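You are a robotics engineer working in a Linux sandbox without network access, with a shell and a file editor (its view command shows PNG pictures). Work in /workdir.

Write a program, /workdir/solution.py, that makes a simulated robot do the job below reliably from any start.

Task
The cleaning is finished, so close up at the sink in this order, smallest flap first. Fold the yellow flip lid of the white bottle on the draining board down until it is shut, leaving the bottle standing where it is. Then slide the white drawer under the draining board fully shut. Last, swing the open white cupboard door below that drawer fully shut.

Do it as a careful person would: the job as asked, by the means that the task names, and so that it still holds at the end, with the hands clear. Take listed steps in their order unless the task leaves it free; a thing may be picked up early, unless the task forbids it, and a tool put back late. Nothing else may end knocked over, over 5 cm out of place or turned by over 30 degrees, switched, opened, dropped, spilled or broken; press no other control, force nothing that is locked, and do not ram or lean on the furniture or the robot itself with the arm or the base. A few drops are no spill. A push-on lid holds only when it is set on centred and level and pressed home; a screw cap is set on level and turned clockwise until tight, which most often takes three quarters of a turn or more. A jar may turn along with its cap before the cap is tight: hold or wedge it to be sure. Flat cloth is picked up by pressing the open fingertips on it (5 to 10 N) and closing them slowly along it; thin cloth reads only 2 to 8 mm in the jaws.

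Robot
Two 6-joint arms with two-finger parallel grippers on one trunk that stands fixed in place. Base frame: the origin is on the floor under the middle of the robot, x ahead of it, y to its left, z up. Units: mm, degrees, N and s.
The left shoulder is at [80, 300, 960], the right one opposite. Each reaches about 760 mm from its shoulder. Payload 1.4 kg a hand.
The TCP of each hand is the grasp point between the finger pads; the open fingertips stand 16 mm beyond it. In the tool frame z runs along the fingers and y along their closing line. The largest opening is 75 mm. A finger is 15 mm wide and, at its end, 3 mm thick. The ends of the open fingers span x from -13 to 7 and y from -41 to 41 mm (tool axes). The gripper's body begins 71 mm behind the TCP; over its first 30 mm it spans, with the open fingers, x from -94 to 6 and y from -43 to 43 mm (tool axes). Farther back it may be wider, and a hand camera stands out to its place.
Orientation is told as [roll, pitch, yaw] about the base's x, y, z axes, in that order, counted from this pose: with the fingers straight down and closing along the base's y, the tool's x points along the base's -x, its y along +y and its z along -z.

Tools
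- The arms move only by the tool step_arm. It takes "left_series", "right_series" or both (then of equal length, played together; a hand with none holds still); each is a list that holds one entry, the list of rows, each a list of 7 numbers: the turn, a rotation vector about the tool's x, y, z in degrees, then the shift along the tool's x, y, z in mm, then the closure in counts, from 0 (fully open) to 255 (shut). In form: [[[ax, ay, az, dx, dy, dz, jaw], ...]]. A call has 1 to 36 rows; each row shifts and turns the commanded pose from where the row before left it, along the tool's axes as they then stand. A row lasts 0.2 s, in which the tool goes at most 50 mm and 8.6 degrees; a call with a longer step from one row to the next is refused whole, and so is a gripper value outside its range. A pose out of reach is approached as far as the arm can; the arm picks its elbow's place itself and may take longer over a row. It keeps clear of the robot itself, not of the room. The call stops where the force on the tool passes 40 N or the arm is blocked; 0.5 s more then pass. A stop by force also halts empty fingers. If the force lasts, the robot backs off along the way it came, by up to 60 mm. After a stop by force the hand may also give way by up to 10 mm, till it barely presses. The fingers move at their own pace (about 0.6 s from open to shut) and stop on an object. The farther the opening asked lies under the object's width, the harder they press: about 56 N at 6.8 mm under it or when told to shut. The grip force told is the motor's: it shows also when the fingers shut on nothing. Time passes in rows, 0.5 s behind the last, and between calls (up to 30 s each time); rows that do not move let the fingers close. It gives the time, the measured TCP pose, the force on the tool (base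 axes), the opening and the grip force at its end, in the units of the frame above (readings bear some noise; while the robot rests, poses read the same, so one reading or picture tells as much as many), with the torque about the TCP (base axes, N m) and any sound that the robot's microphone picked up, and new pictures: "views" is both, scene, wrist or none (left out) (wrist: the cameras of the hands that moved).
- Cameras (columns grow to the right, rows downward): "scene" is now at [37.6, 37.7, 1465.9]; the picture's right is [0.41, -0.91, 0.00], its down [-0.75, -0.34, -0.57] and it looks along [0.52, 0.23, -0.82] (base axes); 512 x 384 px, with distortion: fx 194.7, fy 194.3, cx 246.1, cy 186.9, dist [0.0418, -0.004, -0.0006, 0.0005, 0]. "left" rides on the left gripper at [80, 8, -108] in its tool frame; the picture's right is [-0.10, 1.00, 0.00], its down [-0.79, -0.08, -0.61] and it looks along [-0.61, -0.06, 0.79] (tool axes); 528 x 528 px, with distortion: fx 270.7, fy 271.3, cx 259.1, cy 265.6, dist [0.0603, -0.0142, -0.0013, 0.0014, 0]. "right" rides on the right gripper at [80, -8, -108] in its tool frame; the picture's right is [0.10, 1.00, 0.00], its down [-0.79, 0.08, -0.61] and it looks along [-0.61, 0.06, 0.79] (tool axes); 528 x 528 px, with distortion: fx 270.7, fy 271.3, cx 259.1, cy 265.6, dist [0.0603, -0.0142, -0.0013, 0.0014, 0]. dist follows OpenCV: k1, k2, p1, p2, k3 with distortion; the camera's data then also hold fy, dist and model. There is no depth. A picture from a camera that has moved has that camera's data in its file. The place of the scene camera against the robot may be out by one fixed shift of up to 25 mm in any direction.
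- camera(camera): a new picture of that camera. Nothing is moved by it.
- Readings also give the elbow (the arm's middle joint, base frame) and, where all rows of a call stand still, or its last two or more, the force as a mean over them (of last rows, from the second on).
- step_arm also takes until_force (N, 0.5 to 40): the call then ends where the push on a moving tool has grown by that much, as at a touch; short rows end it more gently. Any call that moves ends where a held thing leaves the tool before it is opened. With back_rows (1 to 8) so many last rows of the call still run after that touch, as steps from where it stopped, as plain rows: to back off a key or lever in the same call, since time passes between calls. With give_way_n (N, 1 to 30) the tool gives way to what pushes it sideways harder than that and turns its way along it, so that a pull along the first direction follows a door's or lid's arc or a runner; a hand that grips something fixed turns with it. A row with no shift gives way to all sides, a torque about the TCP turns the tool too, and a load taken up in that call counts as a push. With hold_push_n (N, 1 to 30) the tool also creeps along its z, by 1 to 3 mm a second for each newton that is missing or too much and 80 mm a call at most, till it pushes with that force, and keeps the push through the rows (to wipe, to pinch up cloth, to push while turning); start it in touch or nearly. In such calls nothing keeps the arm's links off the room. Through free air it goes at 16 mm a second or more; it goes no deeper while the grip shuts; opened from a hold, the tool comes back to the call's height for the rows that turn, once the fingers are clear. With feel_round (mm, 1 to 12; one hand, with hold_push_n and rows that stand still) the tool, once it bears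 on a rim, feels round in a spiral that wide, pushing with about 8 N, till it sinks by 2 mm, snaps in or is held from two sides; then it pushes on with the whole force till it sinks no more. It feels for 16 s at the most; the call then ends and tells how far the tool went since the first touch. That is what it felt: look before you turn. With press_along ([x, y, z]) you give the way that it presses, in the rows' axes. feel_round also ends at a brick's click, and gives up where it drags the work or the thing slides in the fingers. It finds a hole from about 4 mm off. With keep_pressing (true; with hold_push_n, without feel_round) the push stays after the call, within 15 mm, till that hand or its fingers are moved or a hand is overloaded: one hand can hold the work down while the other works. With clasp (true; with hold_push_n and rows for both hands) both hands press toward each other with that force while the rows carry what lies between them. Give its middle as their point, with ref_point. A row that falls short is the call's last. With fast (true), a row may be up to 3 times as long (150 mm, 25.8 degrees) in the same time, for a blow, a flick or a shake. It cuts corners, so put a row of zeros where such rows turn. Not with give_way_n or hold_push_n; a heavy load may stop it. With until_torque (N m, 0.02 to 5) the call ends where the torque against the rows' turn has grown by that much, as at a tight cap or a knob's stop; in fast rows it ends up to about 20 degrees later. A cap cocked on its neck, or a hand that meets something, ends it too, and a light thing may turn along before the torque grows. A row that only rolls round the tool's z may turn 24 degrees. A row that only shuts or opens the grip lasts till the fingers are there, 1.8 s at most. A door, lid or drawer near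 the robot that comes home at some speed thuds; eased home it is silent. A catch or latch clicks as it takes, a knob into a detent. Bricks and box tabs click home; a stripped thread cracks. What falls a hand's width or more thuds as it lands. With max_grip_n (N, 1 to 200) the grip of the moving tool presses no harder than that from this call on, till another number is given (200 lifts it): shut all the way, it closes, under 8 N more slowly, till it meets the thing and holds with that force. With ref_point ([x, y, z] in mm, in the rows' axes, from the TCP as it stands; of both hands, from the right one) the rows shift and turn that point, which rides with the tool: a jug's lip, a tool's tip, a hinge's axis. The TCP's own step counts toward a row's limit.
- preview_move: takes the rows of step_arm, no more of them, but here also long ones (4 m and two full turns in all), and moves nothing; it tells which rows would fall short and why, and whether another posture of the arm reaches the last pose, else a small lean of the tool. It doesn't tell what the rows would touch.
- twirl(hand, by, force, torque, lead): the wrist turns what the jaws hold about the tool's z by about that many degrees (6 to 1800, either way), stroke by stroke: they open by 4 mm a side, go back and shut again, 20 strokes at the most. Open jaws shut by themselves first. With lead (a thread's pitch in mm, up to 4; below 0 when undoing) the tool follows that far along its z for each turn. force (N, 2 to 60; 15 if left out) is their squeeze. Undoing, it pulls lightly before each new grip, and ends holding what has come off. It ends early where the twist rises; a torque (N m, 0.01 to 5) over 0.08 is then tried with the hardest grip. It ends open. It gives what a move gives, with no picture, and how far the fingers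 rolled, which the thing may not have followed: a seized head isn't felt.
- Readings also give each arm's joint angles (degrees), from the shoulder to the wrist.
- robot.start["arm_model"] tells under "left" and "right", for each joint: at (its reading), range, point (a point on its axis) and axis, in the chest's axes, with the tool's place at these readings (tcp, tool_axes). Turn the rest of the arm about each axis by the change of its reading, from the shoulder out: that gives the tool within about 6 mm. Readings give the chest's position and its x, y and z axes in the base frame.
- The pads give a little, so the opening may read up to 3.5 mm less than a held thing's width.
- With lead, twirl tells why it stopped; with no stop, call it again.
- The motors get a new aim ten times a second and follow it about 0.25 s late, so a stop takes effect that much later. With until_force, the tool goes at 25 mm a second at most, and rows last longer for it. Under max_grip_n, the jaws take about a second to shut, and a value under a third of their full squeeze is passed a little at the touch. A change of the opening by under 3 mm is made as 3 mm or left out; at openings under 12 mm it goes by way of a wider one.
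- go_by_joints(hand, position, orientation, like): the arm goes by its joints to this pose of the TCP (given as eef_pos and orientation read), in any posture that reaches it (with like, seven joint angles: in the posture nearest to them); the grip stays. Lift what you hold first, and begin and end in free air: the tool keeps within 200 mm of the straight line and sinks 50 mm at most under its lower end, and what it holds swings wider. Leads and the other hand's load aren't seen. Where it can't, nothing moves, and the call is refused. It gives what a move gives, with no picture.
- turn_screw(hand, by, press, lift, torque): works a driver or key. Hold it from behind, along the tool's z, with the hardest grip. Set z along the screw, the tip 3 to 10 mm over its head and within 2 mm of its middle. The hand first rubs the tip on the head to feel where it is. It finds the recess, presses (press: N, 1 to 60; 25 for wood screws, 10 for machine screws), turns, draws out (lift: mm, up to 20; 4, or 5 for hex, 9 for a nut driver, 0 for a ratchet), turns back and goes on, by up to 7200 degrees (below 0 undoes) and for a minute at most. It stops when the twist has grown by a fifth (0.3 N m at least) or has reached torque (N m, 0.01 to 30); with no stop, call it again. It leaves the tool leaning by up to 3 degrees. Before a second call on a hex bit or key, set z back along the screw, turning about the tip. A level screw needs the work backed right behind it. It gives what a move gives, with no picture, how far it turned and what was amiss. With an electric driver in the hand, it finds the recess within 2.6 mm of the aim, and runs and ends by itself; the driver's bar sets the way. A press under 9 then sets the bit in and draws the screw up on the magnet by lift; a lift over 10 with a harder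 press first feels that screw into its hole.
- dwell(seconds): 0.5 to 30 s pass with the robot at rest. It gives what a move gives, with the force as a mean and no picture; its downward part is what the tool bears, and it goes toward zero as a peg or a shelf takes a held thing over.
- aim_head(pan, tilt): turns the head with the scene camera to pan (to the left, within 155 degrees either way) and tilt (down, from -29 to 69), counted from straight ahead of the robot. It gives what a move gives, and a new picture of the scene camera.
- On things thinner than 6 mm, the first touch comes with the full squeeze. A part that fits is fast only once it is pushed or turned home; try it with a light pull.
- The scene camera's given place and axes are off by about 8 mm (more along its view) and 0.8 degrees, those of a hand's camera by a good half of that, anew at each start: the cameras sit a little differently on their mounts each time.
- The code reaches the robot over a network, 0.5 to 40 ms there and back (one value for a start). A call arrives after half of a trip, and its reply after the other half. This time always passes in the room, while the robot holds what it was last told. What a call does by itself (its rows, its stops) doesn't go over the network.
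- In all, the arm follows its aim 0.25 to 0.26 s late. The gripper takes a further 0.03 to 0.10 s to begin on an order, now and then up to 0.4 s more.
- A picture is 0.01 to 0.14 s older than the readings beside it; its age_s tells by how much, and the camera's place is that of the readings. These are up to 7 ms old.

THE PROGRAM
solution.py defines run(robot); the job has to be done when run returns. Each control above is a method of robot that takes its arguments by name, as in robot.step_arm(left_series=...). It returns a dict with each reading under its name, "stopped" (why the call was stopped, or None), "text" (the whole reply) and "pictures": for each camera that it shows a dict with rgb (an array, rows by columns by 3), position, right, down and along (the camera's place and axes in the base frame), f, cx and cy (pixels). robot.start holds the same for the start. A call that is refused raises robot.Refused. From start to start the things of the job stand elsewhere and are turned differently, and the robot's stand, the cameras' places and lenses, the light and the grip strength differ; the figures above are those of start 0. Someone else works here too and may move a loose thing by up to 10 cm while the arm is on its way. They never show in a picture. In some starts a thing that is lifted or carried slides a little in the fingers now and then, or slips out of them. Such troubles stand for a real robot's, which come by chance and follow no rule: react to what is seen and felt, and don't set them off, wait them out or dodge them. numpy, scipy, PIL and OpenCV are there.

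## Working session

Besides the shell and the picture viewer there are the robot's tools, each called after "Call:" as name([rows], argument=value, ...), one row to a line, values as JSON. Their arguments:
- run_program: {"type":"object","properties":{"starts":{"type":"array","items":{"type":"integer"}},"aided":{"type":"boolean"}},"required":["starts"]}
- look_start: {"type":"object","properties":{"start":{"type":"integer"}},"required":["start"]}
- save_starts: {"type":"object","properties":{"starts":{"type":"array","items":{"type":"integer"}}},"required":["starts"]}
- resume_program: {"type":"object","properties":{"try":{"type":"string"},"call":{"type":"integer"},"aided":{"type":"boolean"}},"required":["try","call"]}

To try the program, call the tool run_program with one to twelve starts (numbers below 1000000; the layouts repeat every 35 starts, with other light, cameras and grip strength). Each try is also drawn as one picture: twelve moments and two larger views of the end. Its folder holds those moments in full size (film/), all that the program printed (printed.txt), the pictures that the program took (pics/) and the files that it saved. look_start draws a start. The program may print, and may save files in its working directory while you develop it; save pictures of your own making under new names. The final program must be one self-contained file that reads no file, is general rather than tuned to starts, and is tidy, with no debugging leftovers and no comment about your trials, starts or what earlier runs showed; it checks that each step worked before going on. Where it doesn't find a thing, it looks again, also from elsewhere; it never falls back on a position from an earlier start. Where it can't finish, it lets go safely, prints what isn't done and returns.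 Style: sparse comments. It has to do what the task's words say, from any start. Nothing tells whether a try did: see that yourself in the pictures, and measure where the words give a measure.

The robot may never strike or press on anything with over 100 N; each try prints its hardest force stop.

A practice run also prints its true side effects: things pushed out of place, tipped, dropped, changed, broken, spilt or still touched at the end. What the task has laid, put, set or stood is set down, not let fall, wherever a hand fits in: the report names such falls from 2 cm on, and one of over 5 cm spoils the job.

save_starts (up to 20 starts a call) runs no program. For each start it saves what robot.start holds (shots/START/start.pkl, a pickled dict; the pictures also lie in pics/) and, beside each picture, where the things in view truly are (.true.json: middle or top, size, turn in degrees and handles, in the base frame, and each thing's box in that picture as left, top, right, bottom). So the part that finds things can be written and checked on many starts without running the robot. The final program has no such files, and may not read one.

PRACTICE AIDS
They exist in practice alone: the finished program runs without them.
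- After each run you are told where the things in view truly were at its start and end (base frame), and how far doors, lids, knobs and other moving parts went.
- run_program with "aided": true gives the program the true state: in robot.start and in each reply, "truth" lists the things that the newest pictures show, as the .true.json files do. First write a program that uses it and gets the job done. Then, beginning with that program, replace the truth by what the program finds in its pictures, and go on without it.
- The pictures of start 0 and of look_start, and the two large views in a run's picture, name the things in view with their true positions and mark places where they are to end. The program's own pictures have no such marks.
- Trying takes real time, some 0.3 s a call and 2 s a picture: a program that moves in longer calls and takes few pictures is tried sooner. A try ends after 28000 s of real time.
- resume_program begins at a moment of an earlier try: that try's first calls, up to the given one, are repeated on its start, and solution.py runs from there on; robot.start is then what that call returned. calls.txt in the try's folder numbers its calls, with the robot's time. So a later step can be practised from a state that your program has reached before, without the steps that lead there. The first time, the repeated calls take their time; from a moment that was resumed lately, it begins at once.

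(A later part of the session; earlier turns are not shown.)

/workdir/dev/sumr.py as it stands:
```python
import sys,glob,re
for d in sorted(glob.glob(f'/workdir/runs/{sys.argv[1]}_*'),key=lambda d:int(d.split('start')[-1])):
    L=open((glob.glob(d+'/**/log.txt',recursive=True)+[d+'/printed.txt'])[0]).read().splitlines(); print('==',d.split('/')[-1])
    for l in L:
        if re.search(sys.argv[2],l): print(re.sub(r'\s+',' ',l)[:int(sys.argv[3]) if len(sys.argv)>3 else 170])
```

Call:
run_program(starts=[1000,1001,1002,1003,1004,1005,1006,1007,1008,1009,1010,1011])

```text
start 1000: the program ran to its end; ended at 116 s after 58 calls; force stops 0; side effects: none; picture: runs/026_start1000/film.png
truly, at the start (base frame, mm): cream cleaner flip lid middle [670.0, 131.0, 1085.0], turned to 100.0 degrees (shut 0.0, open 150.0); sink drawer middle [630.0, 113.0, 734.0], slid to 60.0 (shut 0.0, open 334.0); sink left door middle [468.0, 121.0, 390.0], turned to 20.0 degrees (shut 0.0, open 95.0); cream cleaner middle [670.0, 158.0, 962.0], turned -180.0 degrees; dish brush middle [695.0, 12.0, 724.0], turned -180.0 degrees; glass cleaner trigger middle [799.0, 214.0, 1016.0], turned to -0.0 degrees (shut 0.0, open 22.0); sink middle door middle [537.0, -293.0, 467.0], turned to 0.0 degrees (shut 0.0, open 95.0); dresser right drawer middle [695.0, 609.0, 750.0], slid to 0.0 (shut 0.0, open 322.0)
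truly, at the end (base frame, mm): cream cleaner flip lid middle [670.0, 158.0, 1069.0], turned to -0.0 degrees (shut 0.0, open 150.0); sink drawer middle [690.0, 113.0, 734.0], slid to -0.0 (shut 0.0, open 334.0); sink left door middle [537.0, 112.0, 390.0], turned to 0.0 degrees (shut 0.0, open 95.0)
truly, parts that move: cream cleaner flip lid turns from 0 (shut) to 150 (open) degrees: 100 at the start, -0 to 100 on the way, -0 at the end; sink drawer slides from 0 (shut) to 334 (open) mm: 60 at the start, -0 to 60 on the way, -0 at the end; sink left door turns from 0 (shut) to 95 (open) degrees: 20 at the start, 0 to 20 on the way, 0 at the end; glass cleaner trigger turns from 0 (shut) to 22 (open) degrees: -0 at the start, -0 to -0 on the way, -0 at the end; sink middle door turns from 0 (shut) to 95 (open) degrees: 0 at the start, 0 to 0 on the way, 0 at the end; dresser right drawer slides from 0 (shut) to 322 (open) mm: 0 at the start, 0 to 0 on the way, 0 at the end; bike cleaner trigger turns from 0 (shut) to 22 (open) degrees: -0 at the start, -0 to -0 on the way, -0 at the end; chain oil button slides from 0 (shut) to 4 (open) mm: -0 at the start, -0 to -0 on the way, -0 at the end
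The lid, the drawer and the door are shut.

start 1001: the program ran to its end; ended at 103 s after 54 calls; force stops 0; side effects: none; picture: runs/026_start1001/film.png
truly, at the start (base frame, mm): cream cleaner flip lid middle [620.0, 511.0, 1085.0], turned to 100.0 degrees (shut 0.0, open 150.0); sink drawer middle [578.0, 384.0, 734.0], slid to 60.0 (shut 0.0, open 334.0); sink left door middle [457.0, 275.0, 390.0], turned to 20.0 degrees (shut 0.0, open 95.0); sink plug middle [433.0, 408.0, 719.0], turned -135.0 degrees; cream cleaner middle [601.0, 530.0, 962.0], turned -135.0 degrees; dish brush middle [695.0, 359.0, 724.0], turned -135.0 degrees
truly, at the end (base frame, mm): cream cleaner flip lid middle [601.0, 531.0, 1069.0], turned to -0.0 degrees (shut 0.0, open 150.0); sink drawer middle [620.0, 426.0, 734.0], slid to 0.0 (shut 0.0, open 334.0); sink left door middle [513.0, 318.0, 390.0], turned to 0.0 degrees (shut 0.0, open 95.0); descaler spray trigger middle [168.0, 856.0, 1062.0], turned to -0.0 degrees (shut 0.0, open 22.0); descaler spray middle [193.0, 873.0, 1000.0], turned -55.0 degrees; dresser right drawer middle [273.0, 781.0, 750.0], slid to 0.0 (shut 0.0, open 322.0); cream cleaner middle [601.0, 530.0, 962.0], turned -135.0 degrees
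truly, parts that move: cream cleaner flip lid turns from 0 (shut) to 150 (open) degrees: 100 at the start, -0 to 100 on the way, -0 at the end; sink drawer slides from 0 (shut) to 334 (open) mm: 60 at the start, -0 to 60 on the way, 0 at the end; sink left door turns from 0 (shut) to 95 (open) degrees: 20 at the start, 0 to 20 on the way, 0 at the end; descaler spray trigger turns from 0 (shut) to 22 (open) degrees: -0 at the start, -0 to -0 on the way, -0 at the end; dresser right drawer slides from 0 (shut) to 322 (open) mm: 0 at the start, 0 to 0 on the way, 0 at the end; bike cleaner trigger turns from 0 (shut) to 22 (open) degrees: -0 at the start, -0 to -0 on the way, -0 at the end; glass cleaner trigger turns from 0 (shut) to 22 (open) degrees: -0 at the start, -0 to -0 on the way, -0 at the end; chain oil button slides from 0 (shut) to 4 (open) mm: -0 at the start, -0 to -0 on the way, -0 at the end
The lid, the drawer and the door are shut.

start 1002: the program ran to its end; ended at 121 s after 63 calls; force stops 0; side effects: none; picture: runs/026_start1002/film.png
truly, at the start (base frame, mm): cream cleaner flip lid middle [593.0, 413.0, 1085.0], turned to 100.0 degrees (shut 0.0, open 150.0); sink drawer middle [578.0, 313.0, 734.0], slid to 60.0 (shut 0.0, open 334.0); sink left door middle [457.0, 204.0, 390.0], turned to 20.0 degrees (shut 0.0, open 95.0); sink plug middle [433.0, 338.0, 719.0], turned -135.0 degrees; cream cleaner middle [574.0, 433.0, 962.0], turned -135.0 degrees; dish brush middle [695.0, 288.0, 724.0], turned -135.0 degrees; glass cleaner trigger middle [625.0, 564.0, 1016.0], turned to -0.0 degrees (shut 0.0, open 22.0); glass cleaner middle [650.0, 581.0, 961.0], turned -55.0 degrees; bike cleaner middle [753.0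, 507.0, 1001.0], turned -55.0 degrees; bike cleaner trigger middle [728.0, 489.0, 1096.0], turned to -0.0 degrees (shut 0.0, open 22.0); dresser right drawer middle [273.0, 710.0, 750.0], slid to 0.0 (shut 0.0, open 322.0)
truly, at the end (base frame, mm): cream cleaner flip lid middle [574.0, 433.0, 1069.0], turned to -0.0 degrees (shut 0.0, open 150.0); sink drawer middle [620.0, 355.0, 734.0], slid to -0.0 (shut 0.0, open 334.0); sink left door middle [513.0, 247.0, 390.0], turned to 0.0 degrees (shut 0.0, open 95.0); descaler spray middle [193.0, 802.0, 1000.0], turned -55.0 degrees; dresser right drawer middle [273.0, 710.0, 750.0], slid to 0.0 (shut 0.0, open 322.0); cream cleaner middle [574.0, 433.0, 962.0], turned -135.0 degrees; steel pot lid middle [513.0, 760.0, 911.0], turned -135.0 degrees
truly, parts that move: cream cleaner flip lid turns from 0 (shut) to 150 (open) degrees: 100 at the start, -0 to 100 on the way, -0 at the end; sink drawer slides from 0 (shut) to 334 (open) mm: 60 at the start, 0 to 60 on the way, -0 at the end; sink left door turns from 0 (shut) to 95 (open) degrees: 20 at the start, 0 to 20 on the way, 0 at the end; glass cleaner trigger turns from 0 (shut) to 22 (open) degrees: -0 at the start, -0 to -0 on the way, -0 at the end; bike cleaner trigger turns from 0 (shut) to 22 (open) degrees: -0 at the start, -0 to -0 on the way, -0 at the end; dresser right drawer slides from 0 (shut) to 322 (open) mm: 0 at the start, 0 to 0 on the way, 0 at the end; descaler spray trigger turns from 0 (shut) to 22 (open) degrees: -0 at the start, -0 to -0 on the way, -0 at the end; chain oil button slides from 0 (shut) to 4 (open) mm: -0 at the start, -0 to -0 on the way, -0 at the end
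The lid, the drawer and the door are shut.

start 1003: the program ran to its end; ended at 137 s after 70 calls; force stops 0; side effects: none; picture: runs/026_start1003/film.png
truly, at the start (base frame, mm): cream cleaner flip lid middle [720.0, -13.0, 1085.0], turned to 100.0 degrees (shut 0.0, open 150.0); sink drawer middle [680.0, -37.0, 734.0], slid to 60.0 (shut 0.0, open 334.0); sink left door middle [518.0, -29.0, 390.0], turned to 20.0 degrees (shut 0.0, open 95.0); dish brush middle [745.0, -138.0, 724.0], turned -180.0 degrees; dresser right drawer middle [745.0, 459.0, 750.0], slid to 0.0 (shut 0.0, open 322.0); cream cleaner middle [720.0, 14.0, 962.0], turned -180.0 degrees; nail brush middle [745.0, 63.0, 721.0], turned -90.0 degrees
truly, at the end (base frame, mm): cream cleaner flip lid middle [720.0, 14.0, 1069.0], turned to -0.0 degrees (shut 0.0, open 150.0); sink drawer middle [740.0, -37.0, 734.0], slid to 0.0 (shut 0.0, open 334.0); sink left door middle [587.0, -38.0, 390.0], turned to 0.0 degrees (shut 0.0, open 95.0)
truly, parts that move: cream cleaner flip lid turns from 0 (shut) to 150 (open) degrees: 100 at the start, -0 to 100 on the way, -0 at the end; sink drawer slides from 0 (shut) to 334 (open) mm: 60 at the start, -0 to 60 on the way, 0 at the end; sink left door turns from 0 (shut) to 95 (open) degrees: 20 at the start, 0 to 20 on the way, 0 at the end; dresser right drawer slides from 0 (shut) to 322 (open) mm: 0 at the start, 0 to 0 on the way, 0 at the end; bike cleaner trigger turns from 0 (shut) to 22 (open) degrees: -0 at the start, -0 to -0 on the way, -0 at the end; glass cleaner trigger turns from 0 (shut) to 22 (open) degrees: -0 at the start, -0 to -0 on the way, -0 at the end; chain oil button slides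 from 0 (shut) to 4 (open) mm: -0 at the start, -0 to -0 on the way, -0 at the end; sink middle door turns from 0 (shut) to 95 (open) degrees: 0 at the start, 0 to 0 on the way, 0 at the end
The lid, the drawer and the door are shut.

start 1004: the program ran to its end; ended at 119 s after 59 calls; force stops 0; side effects: none; picture: runs/026_start1004/film.png
truly, at the start (base frame, mm): cream cleaner flip lid middle [776.0, -171.0, 1085.0], turned to 100.0 degrees (shut 0.0, open 150.0); sink drawer middle [737.0, -154.0, 734.0], slid to 60.0 (shut 0.0, open 334.0); sink left door middle [629.0, -33.0, 390.0], turned to 20.0 degrees (shut 0.0, open 95.0); dish brush middle [712.0, -270.0, 724.0], turned 135.0 degrees; sink middle door middle [385.0, -375.0, 467.0], turned to 0.0 degrees (shut 0.0, open 95.0); cream cleaner middle [795.0, -152.0, 962.0], turned 135.0 degrees
truly, at the end (base frame, mm): cream cleaner flip lid middle [796.0, -152.0, 1069.0], turned to -0.0 degrees (shut 0.0, open 150.0); sink drawer middle [779.0, -196.0, 734.0], slid to 0.0 (shut 0.0, open 334.0); sink left door middle [671.0, -89.0, 390.0], turned to 0.0 degrees (shut 0.0, open 95.0); tap spout middle [465.0, -784.0, 1055.0], turned to 0.0 degrees (shut -65.0, open 15.0)
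truly, parts that move: cream cleaner flip lid turns from 0 (shut) to 150 (open) degrees: 100 at the start, -0 to 100 on the way, -0 at the end; sink drawer slides from 0 (shut) to 334 (open) mm: 60 at the start, -0 to 60 on the way, 0 at the end; sink left door turns from 0 (shut) to 95 (open) degrees: 20 at the start, 0 to 20 on the way, 0 at the end; sink middle door turns from 0 (shut) to 95 (open) degrees: 0 at the start, 0 to 0 on the way, 0 at the end; tap spout turns from -65 (shut) to 15 (open) degrees: 0 at the start, 0 to 0 on the way, 0 at the end; bike cleaner trigger turns from 0 (shut) to 22 (open) degrees: -0 at the start, -0 to -0 on the way, -0 at the end; chain oil button slides from 0 (shut) to 4 (open) mm: -0 at the start, -0 to -0 on the way, -0 at the end; glass cleaner trigger turns from 0 (shut) to 22 (open) degrees: -0 at the start, -0 to -0 on the way, -0 at the end
The lid, the drawer and the door are shut.

start 1005: the program ran to its end; ended at 113 s after 55 calls; force stops 0; side effects: none; picture: runs/026_start1005/film.png
truly, at the start (base frame, mm): cream cleaner flip lid middle [773.0, 223.0, 1085.0], turned to 100.0 degrees (shut 0.0, open 150.0); sink drawer middle [780.0, 163.0, 734.0], slid to 60.0 (shut 0.0, open 334.0); sink left door middle [618.0, 171.0, 390.0], turned to 20.0 degrees (shut 0.0, open 95.0); cream cleaner middle [773.0, 250.0, 962.0], turned -180.0 degrees
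truly, at the end (base frame, mm): cream cleaner flip lid middle [773.0, 250.0, 1069.0], turned to -0.0 degrees (shut 0.0, open 150.0); sink drawer middle [840.0, 163.0, 734.0], slid to 0.0 (shut 0.0, open 334.0); sink left door middle [687.0, 162.0, 390.0], turned to 0.0 degrees (shut 0.0, open 95.0)
truly, parts that move: cream cleaner flip lid turns from 0 (shut) to 150 (open) degrees: 100 at the start, -0 to 100 on the way, -0 at the end; sink drawer slides from 0 (shut) to 334 (open) mm: 60 at the start, -0 to 60 on the way, 0 at the end; sink left door turns from 0 (shut) to 95 (open) degrees: 20 at the start, 0 to 20 on the way, 0 at the end; bike cleaner trigger turns from 0 (shut) to 22 (open) degrees: -0 at the start, -0 to -0 on the way, -0 at the end; glass cleaner trigger turns from 0 (shut) to 22 (open) degrees: -0 at the start, -0 to -0 on the way, -0 at the end; chain oil button slides from 0 (shut) to 4 (open) mm: -0 at the start, -0 to -0 on the way, -0 at the end; sink middle door turns from 0 (shut) to 95 (open) degrees: 0 at the start, 0 to 0 on the way, 0 at the end
The lid, the drawer and the door are shut.

start 1006: the program ran to its end; ended at 141 s after 75 calls; force stops 0; side effects: none; picture: runs/026_start1006/film.png
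truly, at the start (base frame, mm): cream cleaner flip lid middle [613.0, 73.0, 1085.0], turned to 100.0 degrees (shut 0.0, open 150.0); sink drawer middle [630.0, 13.0, 734.0], slid to 60.0 (shut 0.0, open 334.0); sink left door middle [468.0, 21.0, 390.0], turned to 20.0 degrees (shut 0.0, open 95.0); cream cleaner middle [613.0, 100.0, 962.0], turned -180.0 degrees; dish brush middle [695.0, -88.0, 724.0], turned -180.0 degrees; dresser right drawer middle [695.0, 509.0, 750.0], slid to 0.0 (shut 0.0, open 322.0); glass cleaner trigger middle [742.0, 156.0, 1016.0], turned to -0.0 degrees (shut 0.0, open 22.0); glass cleaner middle [772.0, 151.0, 961.0], turned -100.0 degrees
truly, at the end (base frame, mm): cream cleaner flip lid middle [613.0, 100.0, 1069.0], turned to -0.0 degrees (shut 0.0, open 150.0); sink drawer middle [690.0, 13.0, 734.0], slid to 0.0 (shut 0.0, open 334.0); sink left door middle [537.0, 12.0, 390.0], turned to -0.0 degrees (shut 0.0, open 95.0)
truly, parts that move: cream cleaner flip lid turns from 0 (shut) to 150 (open) degrees: 100 at the start, -0 to 100 on the way, -0 at the end; sink drawer slides from 0 (shut) to 334 (open) mm: 60 at the start, 0 to 60 on the way, 0 at the end; sink left door turns from 0 (shut) to 95 (open) degrees: 20 at the start, 0 to 20 on the way, -0 at the end; dresser right drawer slides from 0 (shut) to 322 (open) mm: 0 at the start, 0 to 0 on the way, 0 at the end; glass cleaner trigger turns from 0 (shut) to 22 (open) degrees: -0 at the start, -0 to -0 on the way, -0 at the end; sink middle door turns from 0 (shut) to 95 (open) degrees: 0 at the start, 0 to 0 on the way, 0 at the end; bike cleaner trigger turns from 0 (shut) to 22 (open) degrees: -0 at the start, -0 to -0 on the way, -0 at the end; chain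 oil button slides from 0 (shut) to 4 (open) mm: -0 at the start, -0 to -0 on the way, -0 at the end
The lid, the drawer and the door are shut.

start 1007: the program ran to its end; ended at 151 s after 74 calls; force stops 0; side effects: none; picture: runs/026_start1007/film.png
truly, at the start (base frame, mm): cream cleaner flip lid middle [691.0, -94.0, 1085.0], turned to 100.0 degrees (shut 0.0, open 150.0); sink drawer middle [666.0, -154.0, 734.0], slid to 60.0 (shut 0.0, open 334.0); sink left door middle [558.0, -33.0, 390.0], turned to 20.0 degrees (shut 0.0, open 95.0); dish brush middle [642.0, -270.0, 724.0], turned 135.0 degrees; cream cleaner middle [711.0, -74.0, 962.0], turned 135.0 degrees; bike cleaner middle [785.0, -253.0, 1001.0], turned -145.0 degrees; chain oil middle [781.0, -435.0, 970.0], turned -145.0 degrees; bike cleaner trigger middle [767.0, -228.0, 1096.0], turned to -0.0 degrees (shut 0.0, open 22.0); sink middle door middle [314.0, -375.0, 467.0], turned to 0.0 degrees (shut 0.0, open 95.0); sink plug middle [691.0, -9.0, 719.0], turned 135.0 degrees
truly, at the end (base frame, mm): cream cleaner flip lid middle [711.0, -74.0, 1069.0], turned to -0.0 degrees (shut 0.0, open 150.0); sink drawer middle [709.0, -196.0, 734.0], slid to 0.0 (shut 0.0, open 334.0); sink left door middle [600.0, -89.0, 390.0], turned to 0.0 degrees (shut 0.0, open 95.0); tap spout middle [394.0, -784.0, 1055.0], turned to 0.0 degrees (shut -65.0, open 15.0); hot tap middle [502.0, -762.0, 915.0], turned to -0.0 degrees (shut 0.0, open 120.0); cold tap middle [416.0, -848.0, 915.0], turned to 0.0 degrees (shut 0.0, open 120.0)
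truly, parts that move: cream cleaner flip lid turns from 0 (shut) to 150 (open) degrees: 100 at the start, -0 to 100 on the way, -0 at the end; sink drawer slides from 0 (shut) to 334 (open) mm: 60 at the start, 0 to 60 on the way, 0 at the end; sink left door turns from 0 (shut) to 95 (open) degrees: 20 at the start, 0 to 20 on the way, 0 at the end; bike cleaner trigger turns from 0 (shut) to 22 (open) degrees: -0 at the start, -0 to -0 on the way, -0 at the end; sink middle door turns from 0 (shut) to 95 (open) degrees: 0 at the start, 0 to 0 on the way, 0 at the end; tap spout turns from -65 (shut) to 15 (open) degrees: 0 at the start, 0 to 0 on the way, 0 at the end; cold tap turns from 0 (shut) to 120 (open) degrees: 0 at the start, 0 to 0 on the way, 0 at the end; hot tap turns from 0 (shut) to 120 (open) degrees: -0 at the start, -0 to -0 on the way, -0 at the end
The lid, the drawer and the door are shut.

start 1008: the program ran to its end; ended at 142 s after 76 calls; force stops 0; side effects: none; picture: runs/026_start1008/film.png
truly, at the start (base frame, mm): cream cleaner flip lid middle [749.0, 223.0, 1085.0], turned to 100.0 degrees (shut 0.0, open 150.0); sink drawer middle [680.0, 163.0, 734.0], slid to 60.0 (shut 0.0, open 334.0); sink left door middle [518.0, 171.0, 390.0], turned to 20.0 degrees (shut 0.0, open 95.0); cream cleaner middle [749.0, 250.0, 962.0], turned -180.0 degrees; nail brush middle [745.0, 263.0, 721.0], turned -90.0 degrees; dish brush middle [745.0, 62.0, 724.0], turned -180.0 degrees
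truly, at the end (base frame, mm): cream cleaner flip lid middle [748.0, 250.0, 1069.0], turned to -0.0 degrees (shut 0.0, open 150.0); sink drawer middle [740.0, 163.0, 734.0], slid to 0.0 (shut 0.0, open 334.0); sink left door middle [587.0, 162.0, 390.0], turned to -0.0 degrees (shut 0.0, open 95.0)
truly, parts that move: cream cleaner flip lid turns from 0 (shut) to 150 (open) degrees: 100 at the start, -0 to 100 on the way, -0 at the end; sink drawer slides from 0 (shut) to 334 (open) mm: 60 at the start, -0 to 60 on the way, 0 at the end; sink left door turns from 0 (shut) to 95 (open) degrees: 20 at the start, 0 to 20 on the way, -0 at the end; bike cleaner trigger turns from 0 (shut) to 22 (open) degrees: -0 at the start, -0 to -0 on the way, -0 at the end; glass cleaner trigger turns from 0 (shut) to 22 (open) degrees: -0 at the start, -0 to -0 on the way, -0 at the end; chain oil button slides from 0 (shut) to 4 (open) mm: -0 at the start, -0 to -0 on the way, -0 at the end; sink middle door turns from 0 (shut) to 95 (open) degrees: 0 at the start, 0 to 0 on the way, 0 at the end
The lid, the drawer and the door are shut.

start 1009: the program ran to its end; ended at 114 s after 59 calls; force stops 0; side effects: none; picture: runs/026_start1009/film.png
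truly, at the start (base frame, mm): cream cleaner flip lid middle [670.0, 126.0, 1085.0], turned to 100.0 degrees (shut 0.0, open 150.0); sink drawer middle [630.0, 113.0, 734.0], slid to 60.0 (shut 0.0, open 334.0); sink left door middle [468.0, 121.0, 390.0], turned to 20.0 degrees (shut 0.0, open 95.0); cream cleaner middle [670.0, 153.0, 962.0], turned -180.0 degrees; nail brush middle [695.0, 213.0, 721.0], turned -90.0 degrees; dish brush middle [695.0, 12.0, 724.0], turned -180.0 degrees; glass cleaner trigger middle [799.0, 209.0, 1016.0], turned to -0.0 degrees (shut 0.0, open 22.0); sink middle door middle [537.0, -293.0, 467.0], turned to 0.0 degrees (shut 0.0, open 95.0)
truly, at the end (base frame, mm): cream cleaner flip lid middle [670.0, 153.0, 1069.0], turned to -0.0 degrees (shut 0.0, open 150.0); sink drawer middle [690.0, 113.0, 734.0], slid to 0.0 (shut 0.0, open 334.0); sink left door middle [537.0, 112.0, 390.0], turned to 0.0 degrees (shut 0.0, open 95.0)
truly, parts that move: cream cleaner flip lid turns from 0 (shut) to 150 (open) degrees: 100 at the start, -0 to 100 on the way, -0 at the end; sink drawer slides from 0 (shut) to 334 (open) mm: 60 at the start, -0 to 60 on the way, 0 at the end; sink left door turns from 0 (shut) to 95 (open) degrees: 20 at the start, 0 to 20 on the way, 0 at the end; glass cleaner trigger turns from 0 (shut) to 22 (open) degrees: -0 at the start, -0 to -0 on the way, -0 at the end; sink middle door turns from 0 (shut) to 95 (open) degrees: 0 at the start, 0 to 0 on the way, 0 at the end; bike cleaner trigger turns from 0 (shut) to 22 (open) degrees: -0 at the start, -0 to -0 on the way, -0 at the end; chain oil button slides from 0 (shut) to 4 (open) mm: -0 at the start, -0 to -0 on the way, -0 at the end
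The lid, the drawer and the door are shut.

start 1010: the program ran to its end; ended at 103 s after 52 calls; force stops 0; side effects: none; picture: runs/026_start1010/film.png
truly, at the start (base frame, mm): cream cleaner flip lid middle [486.0, 518.0, 1085.0], turned to 100.0 degrees (shut 0.0, open 150.0); sink drawer middle [472.0, 419.0, 734.0], slid to 60.0 (shut 0.0, open 334.0); sink left door middle [351.0, 311.0, 390.0], turned to 20.0 degrees (shut 0.0, open 95.0); sink plug middle [327.0, 444.0, 719.0], turned -135.0 degrees; dish brush middle [589.0, 394.0, 724.0], turned -135.0 degrees; cream cleaner middle [467.0, 537.0, 962.0], turned -135.0 degrees; glass cleaner trigger middle [518.0, 668.0, 1016.0], turned to -0.0 degrees (shut 0.0, open 22.0); bike cleaner middle [645.0, 611.0, 1001.0], turned -55.0 degrees; glass cleaner middle [543.0, 686.0, 961.0], turned -55.0 degrees; bike cleaner trigger middle [620.0, 594.0, 1096.0], turned to -0.0 degrees (shut 0.0, open 22.0); chain oil middle [753.0, 534.0, 970.0], turned -55.0 degrees
truly, at the end (base frame, mm): cream cleaner flip lid middle [466.0, 538.0, 1069.0], turned to -0.0 degrees (shut 0.0, open 150.0); sink drawer middle [514.0, 461.0, 734.0], slid to 0.0 (shut 0.0, open 334.0); sink left door middle [407.0, 353.0, 390.0], turned to 0.0 degrees (shut 0.0, open 95.0); cream cleaner middle [467.0, 537.0, 962.0], turned -135.0 degrees; glass cleaner trigger middle [518.0, 668.0, 1016.0], turned to -0.0 degrees (shut 0.0, open 22.0); dresser right drawer middle [167.0, 816.0, 750.0], slid to 0.0 (shut 0.0, open 322.0); descaler spray trigger middle [62.0, 891.0, 1062.0], turned to -0.0 degrees (shut 0.0, open 22.0); glass cleaner middle [543.0, 686.0, 961.0], turned -55.0 degrees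; descaler spray middle [87.0, 908.0, 1000.0], turned -55.0 degrees
truly, parts that move: cream cleaner flip lid turns from 0 (shut) to 150 (open) degrees: 100 at the start, -0 to 100 on the way, -0 at the end; sink drawer slides from 0 (shut) to 334 (open) mm: 60 at the start, -0 to 60 on the way, 0 at the end; sink left door turns from 0 (shut) to 95 (open) degrees: 20 at the start, 0 to 20 on the way, 0 at the end; glass cleaner trigger turns from 0 (shut) to 22 (open) degrees: -0 at the start, -0 to -0 on the way, -0 at the end; bike cleaner trigger turns from 0 (shut) to 22 (open) degrees: -0 at the start, -0 to -0 on the way, -0 at the end; dresser right drawer slides from 0 (shut) to 322 (open) mm: 0 at the start, 0 to 0 on the way, 0 at the end; descaler spray trigger turns from 0 (shut) to 22 (open) degrees: -0 at the start, -0 to -0 on the way, -0 at the end; chain oil button slides from 0 (shut) to 4 (open) mm: -0 at the start, -0 to -0 on the way, -0 at the end
The lid, the drawer and the door are shut.

start 1011: the program ran to its end; ended at 122 s after 64 calls; force stops 0; side effects: none; picture: runs/026_start1011/film.png
truly, at the start (base frame, mm): cream cleaner flip lid middle [632.0, 452.0, 1085.0], turned to 100.0 degrees (shut 0.0, open 150.0); sink drawer middle [578.0, 313.0, 734.0], slid to 60.0 (shut 0.0, open 334.0); sink left door middle [457.0, 204.0, 390.0], turned to 20.0 degrees (shut 0.0, open 95.0); sink plug middle [433.0, 338.0, 719.0], turned -135.0 degrees; cream cleaner middle [612.0, 471.0, 962.0], turned -135.0 degrees; dish brush middle [695.0, 288.0, 724.0], turned -135.0 degrees; glass cleaner trigger middle [663.0, 602.0, 1016.0], turned to -0.0 degrees (shut 0.0, open 22.0); glass cleaner middle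 [688.0, 619.0, 961.0], turned -55.0 degrees; dresser right drawer middle [273.0, 710.0, 750.0], slid to 0.0 (shut 0.0, open 322.0)
truly, at the end (base frame, mm): cream cleaner flip lid middle [612.0, 471.0, 1069.0], turned to -0.0 degrees (shut 0.0, open 150.0); sink drawer middle [620.0, 355.0, 734.0], slid to 0.0 (shut 0.0, open 334.0); sink left door middle [513.0, 247.0, 390.0], turned to 0.0 degrees (shut 0.0, open 95.0); dresser right drawer middle [273.0, 710.0, 750.0], slid to 0.0 (shut 0.0, open 322.0)
truly, parts that move: cream cleaner flip lid turns from 0 (shut) to 150 (open) degrees: 100 at the start, -0 to 100 on the way, -0 at the end; sink drawer slides from 0 (shut) to 334 (open) mm: 60 at the start, -0 to 60 on the way, 0 at the end; sink left door turns from 0 (shut) to 95 (open) degrees: 20 at the start, 0 to 20 on the way, 0 at the end; glass cleaner trigger turns from 0 (shut) to 22 (open) degrees: -0 at the start, -0 to -0 on the way, -0 at the end; dresser right drawer slides from 0 (shut) to 322 (open) mm: 0 at the start, 0 to 0 on the way, 0 at the end; descaler spray trigger turns from 0 (shut) to 22 (open) degrees: -0 at the start, -0 to -0 on the way, -0 at the end; bike cleaner trigger turns from 0 (shut) to 22 (open) degrees: -0 at the start, -0 to -0 on the way, -0 at the end; chain oil button slides from 0 (shut) to 4 (open) mm: -0 at the start, -0 to -0 on the way, -0 at the end
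The lid, the drawer and the door are shut.
```

```bash
cd /workdir; python dev/sumr.py 026 '^unit|Setback|calib.*None|press \d+ .*click|head shift|anchor|blocked|40 N|passed' 100 | paste -sd'|' | sed 's/|== /\n== /g' | sed 's/(array(\[[^]]*\]), //g; s/unit/u/g' | cut -c1-520
```

```text
== 026_start1000|u -0.2, 61.5, 20.5) [192, 62, 74, 55]|press 12 click [13.8 -2.3 10.9]|u -0.2, 61.5, 20.5) [191, 63, 74, 54]|head shift [-3.9 19.2 0. ] [533.1 316.6 0. ]|u -0.2, 1.5, 20.5) [190, 65, 69, 56]|u -0.2, -3.0, 1.5) [184, 66, 68, 50]
== 026_start1001|calib left None [87.9 66. ]|u 45.7, 61.5, 20.75) [189, 68, 73, 48]|press 8 click [13.1 -0.6 11.2]|u 45.7, 61.5, 20.5) [191, 72, 72, 48]|head shift [ 3.3 10.4 0. ] [364.4 457.8 0. ]|u 45.7, 1.5, 20.5) [185, 72, 65, 48]|u 45.7, -1.5, 1.5) [188, 72, 64, 52]
== 026_start1002|u 44.6, 63.0, 21.0) [197, 73, 73, 51]|press 20 click [11.1 -1.4 13.5]|u 44.6, 63.0, 20.75) [194, 73, 72, 49]|head shift [-1.9 -1.9 -0. ] [374. 393.5 0. ]|u 44.6, 1.5, 20.75) [195, 73, 71, 51]|u 44.6, 0.0, 1.75) [197, 73, 68, 56]
== 026_start1003|calib right None [96.3 63.9]|u -0.1, 61.5, 20.5) [211, 76, 75, 60]|press 20 click [10.7 1.1 11.2]|u -0.1, 61.5, 20.5) [210, 75, 75, 59]|head shift [ 9.1 12. 0. ] [582.4 165.9 0. ]|u -0.2, 0.0, 20.5) [208, 78, 69, 60]|u -0.2, -1.5, 1.5) [200, 78, 68, 54]
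== 026_start1004|calib right None [85.2 76.2]|u -45.5, 61.5, 20.75) [170, 55, 67, 48]|press 8 click [10.7 1. 11.4]|u -45.6, 61.5, 20.75) [168, 55, 65, 49]|head shift [-2.4 -1.9 -0. ] [825.2 61.3 0. ]|u -45.5, 4.5, 20.75) [178, 57, 68, 53]|u -45.6, 1.5, 0.5) [175, 62, 65, 49]
== 026_start1005|calib right None [93.9 67.9]|u -0.2, 61.5, 20.5) [208, 74, 72, 63]|press 8 click [11.8 -2.9 10.4]|u -0.2, 61.5, 20.5) [208, 75, 72, 62]|head shift [-19.5 6.6 0. ] [681.5 365.6 0. ]|u -0.2, 1.5, 20.5) [209, 78, 67, 64]|u -0.2, -3.0, 4.0) [202, 78, 67, 57]
== 026_start1006|calib right None [94.8 75. ]|u -0.2, 61.5, 20.5) [176, 57, 69, 50]| step 24 stopped in row 17 (right hand): the arm was blocked (hand on something outside); the comman| step 24 stopped in row 13 (right hand): the arm was blocked (hand on something outside); the comman|press 24 click [15.8 -4.5 11.6]|u -0.2, 61.5, 20.5) [176, 58, 69, 49]|head shift [ 1.4 -10.8 0. ] [526.4 219.7 0. ]|u -0.2, 3.0, 20.5) [173, 60, 64, 49]|u -0.2, 0.0, 3.5) [168, 60, 62, 47]
== 026_start1007|calib left None [61. 96.8]|calib right None [57.7 89.4]|u -45.2, 61.5, 20.25) [161, 51, 63, 46]|press 20 click [12. -3.1 10.6]|u -45.2, 61.5, 20.25) [163, 54, 63, 46]|head shift [-23.1 -0.9 0. ] [737.9 59.8 0. ]|u -45.2, 28.5, 20.0) [167, 55, 64, 47]|u -45.2, -1.5, 19.75) [169, 55, 65, 49]|u -45.2, -1.5, 0.75) [168, 57, 63, 48]
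== 026_start1008|calib right None [82.2 89.6]|u -1.2, 63.0, 20.5) [191, 66, 74, 51]| step 21 stopped in row 13 (left hand): the arm was blocked (hand on something outside); the command|press 24 click [ 9.2 -3.9 11.9]|u -1.2, 63.0, 20.5) [191, 65, 74, 51]|head shift [-26. 17.4 0. ] [585. 364.9 0. ]|u -1.2, 1.5, 20.5) [189, 69, 65, 55]|u -1.2, -1.5, 0.25) [191, 69, 67, 56]
== 026_start1009|u -0.6, 61.5, 20.75) [208, 75, 73, 60]|press 12 click [12.5 -0.5 10.7]|u -0.6, 60.0, 20.5) [210, 77, 75, 59]|head shift [-8.4 14.1 -0. ] [537.5 317.7 0. ]|u -0.6, 1.5, 21.0) [207, 78, 70, 59]|u -0.7, -1.5, 0.75) [205, 81, 68, 57]
== 026_start1010|calib left None [91.9 84.9]|u 45.7, 61.5, 20.25) [169, 51, 67, 51]|press 8 click [10.7 -0.1 11.1]|u 45.7, 60.0, 20.25) [168, 52, 65, 51]|head shift [-0.7 -2.3 0. ] [260.9 496.6 0. ]|u 45.7, 1.5, 20.75) [170, 54, 61, 55]|u 45.7, -1.5, 1.0) [167, 53, 61, 53]
== 026_start1011|calib left None [90.8 65.3]|u 44.5, 61.5, 20.25) [178, 69, 60, 49]|press 20 click [10.3 -0.6 12.5]|u 44.5, 63.0, 20.5) [178, 69, 60, 49]|head shift [17.3 -1.3 -0. ] [378.3 392.5 0. ]|u 44.5, 1.5, 20.5) [193, 69, 71, 53]|u 44.5, 0.0, 1.75) [196, 68, 70, 58]
```

View /workdir/runs/026_start1007/film.png

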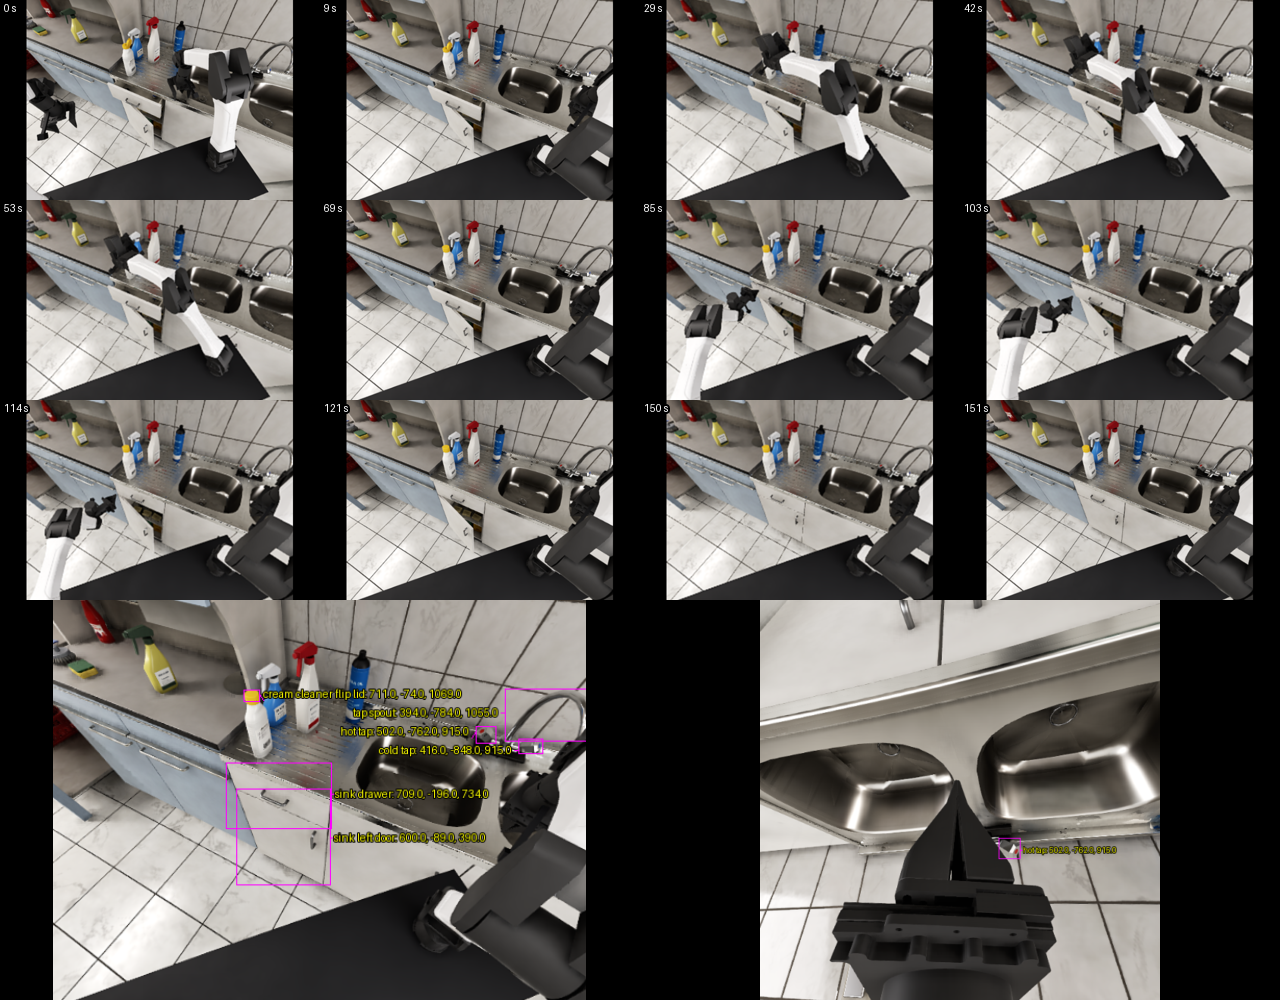

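```bash
cd /workdir; sed -n '/head shift/,$p' runs/026_start1007/log.txt | cut -c1-170; python dev/sumr.py 026 'push|main' 90 | paste -sd'|' | sed 's/|== /\n== /g' | cut -c1-260
```

```text
head shift [-23.1  -0.9   0. ] [737.9  59.8   0. ]
   travel left [2.2 3.8 0.3]
push drawer left [-65. 780.   0.   0.   0.] 0
   main [-24.4 -62.9 787.4] [-3.   0.6  0.5]  
   step 4 stopped in row 3 (left hand): the force on the tool changed by as much as was asked; the commanded pose now lies on the row's line, as far along as the tool got
   15 [-23.4 -62.2 787.7] [-0.2  0.4 -0.3]  
   travel left [2.9 1.  1.9]
unit (array([737.9,  60.5]), -45.2, 28.5, 20.0) [167, 55, 64, 47]
   travel left [4.1 2.4 3.5]
push drawer left [-65. 780. -15.   0.  80.] 15
   main [-24.2 -63.4 787.7] [-9.3 -2.8  5.5]  
   15 [-17.3 -63.5 788.4] [-5.6 -2.3  3.5]  
   8 [ -9.5 -64.4 788.1] [-4.9 -1.   3.5] thud 
   1 [ -2.  -63.2 789.1] [-4.9 -2.4  4.3] thud 
   step 4 stopped in row 3 (left hand): the force on the tool changed by as much as was asked; the commanded pose now lies on the row's line, as far along as the tool got
   -6 [ -1.9 -62.4 789.4] [ 0.2 -0.2  0.4] thud 
   travel left [ 2.2  3.3 -0.8]
unit (array([737.9,  60. ]), -45.2, -1.5, 19.75) [169, 55, 65, 49]
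   travel right [-0.7 -8.  -0.4]
push door right [-290.  630.   30.   20.  -40.] 0
   main [ -18.6 -293.   633.7] [-1.3  1.8 -0.7] click 
   15 [ -10.9 -294.3  633.7] [-1.1  0.7  1.3] click 
   8 [  -8.  -293.5  633.5] [-2.8 -0.7  1.4] click 
   1 [  -6.9 -291.8  632.4] [-6.3  0.8  1.1] click 
   travel right [-0.4 -4.4  3.7]
unit (array([737.9,  58.3]), -45.2, -1.5, 0.75) [168, 57, 63, 48]
== 026_start1000|push drawer right [-305. 780. -15. 20. 0.] 0| main [ -30.3 -305.4 780.7] [-5.9 -2.8 2.7] |push door left [-210. 600. -15. 40. 80.] 0| main [ -24. -209.4 596.2] [-1.3 0.2 0.2] 
== 026_start1001|push drawer left [-335. 780. -15. 10. 80.] 0| main [ -29.5 -336. 782.7] [-3.1 3.1 3.2] |push door left [-290. 630. 0. 20. 40.] 0| main [ -23.2 -293. 634.3] [-1.4 2.7 3.2] click 
== 026_start1002|push drawer left [-335. 780. -15. 10. 80.] 0| main [ -31.9 -337.2 785.9] [-4.5 6.5 5.3] |push door left [-210. 630. 0. 20. 80.] 0| main [ -22.6 -211.4 633.7] [-0.2 2.2 2.1] click 
== 026_start1003|push drawer right [-90. 780. -15. 10. 0.] 0| main [-30.2 -88.5 783.8] [-6.8 -4.2 3. ] |push door right [-290. 600. -15. 20. 40.] 0| main [ -19.8 -287.1 604.6] [-0.6 0.1 2.7] click 
== 026_start1004|push drawer left [-305. 780. 15. 10. -80.] 0| main [ -21.7 -301.9 788. ] [-5.9 -0.1 3.8] |push door right [-290. 630. 30. 20. 0.] 0| main [ -17.9 -293.3 626.1] [-0.5 0.5 -2.4] click 
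== 026_start1005|push drawer left [-335. 780. -15. 10. 80.] 0| main [ -25.4 -336.7 787.1] [-6.9 3. 3.2] |push door left [-170. 600. -15. 30. 80.] 0| main [ -19.5 -169.1 605.6] [-4.2 1.9 5.2] 
== 026_start1006|push drawer right [-90. 780. -15. 20. 40.] 0| main [-30.2 -88.8 782.5] [-6.7 -8.5 2.7] |push door left [-170. 560. -15. 40. 80.] 0| main [ -23.9 -171.6 561.3] [-2.1 1.4 3.9] 
== 026_start1007|push drawer left [-65. 780. 0. 0. 0.] 0| main [-24.4 -62.9 787.4] [-3. 0.6 0.5] |push drawer left [-65. 780. -15. 0. 80.] 15| main [-24.2 -63.4 787.7] [-9.3 -2.8 5.5] |push door right [-290. 630. 30. 20. -40.] 0| main [ -18.6 -293. 633.7] [-1.
== 026_start1008|push drawer right [-305. 780. 0. 20. -80.] 0| main [ -27.4 -300.9 783.6] [-8.8 -7. 2.6] |push door left [-170. 560. -30. 30. 80.] 0| main [ -20.3 -165.2 559. ] [-1.4 1.4 5.7] 
== 026_start1009|push drawer right [-305. 780. -15. 20. 0.] 0| main [ -28.6 -305.4 782. ] [-6.8 -3.3 3.7] |push door left [-170. 600. 15. 40. -80.] 0| main [ -27.9 -167.6 594.5] [-0.2 2. -2.2] 
== 026_start1010|push drawer left [-335. 760. -15. 20. 80.] 0| main [ -21.8 -333.9 763.9] [-1.7 1.3 3.3] thud |push door left [-290. 630. 15. 20. 40.] 0| main [ -24.7 -294.4 633. ] [-0.9 -0.3 0.3] click 
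== 026_start1011|push drawer left [-335. 780. -15. 10. 80.] 0| main [ -31.2 -337.4 784.4] [-5.2 5.4 4.5] |push door left [-210. 630. 0. 20. 80.] 0| main [ -20.7 -209.7 634.2] [-1.7 0.1 1.9] click 
```

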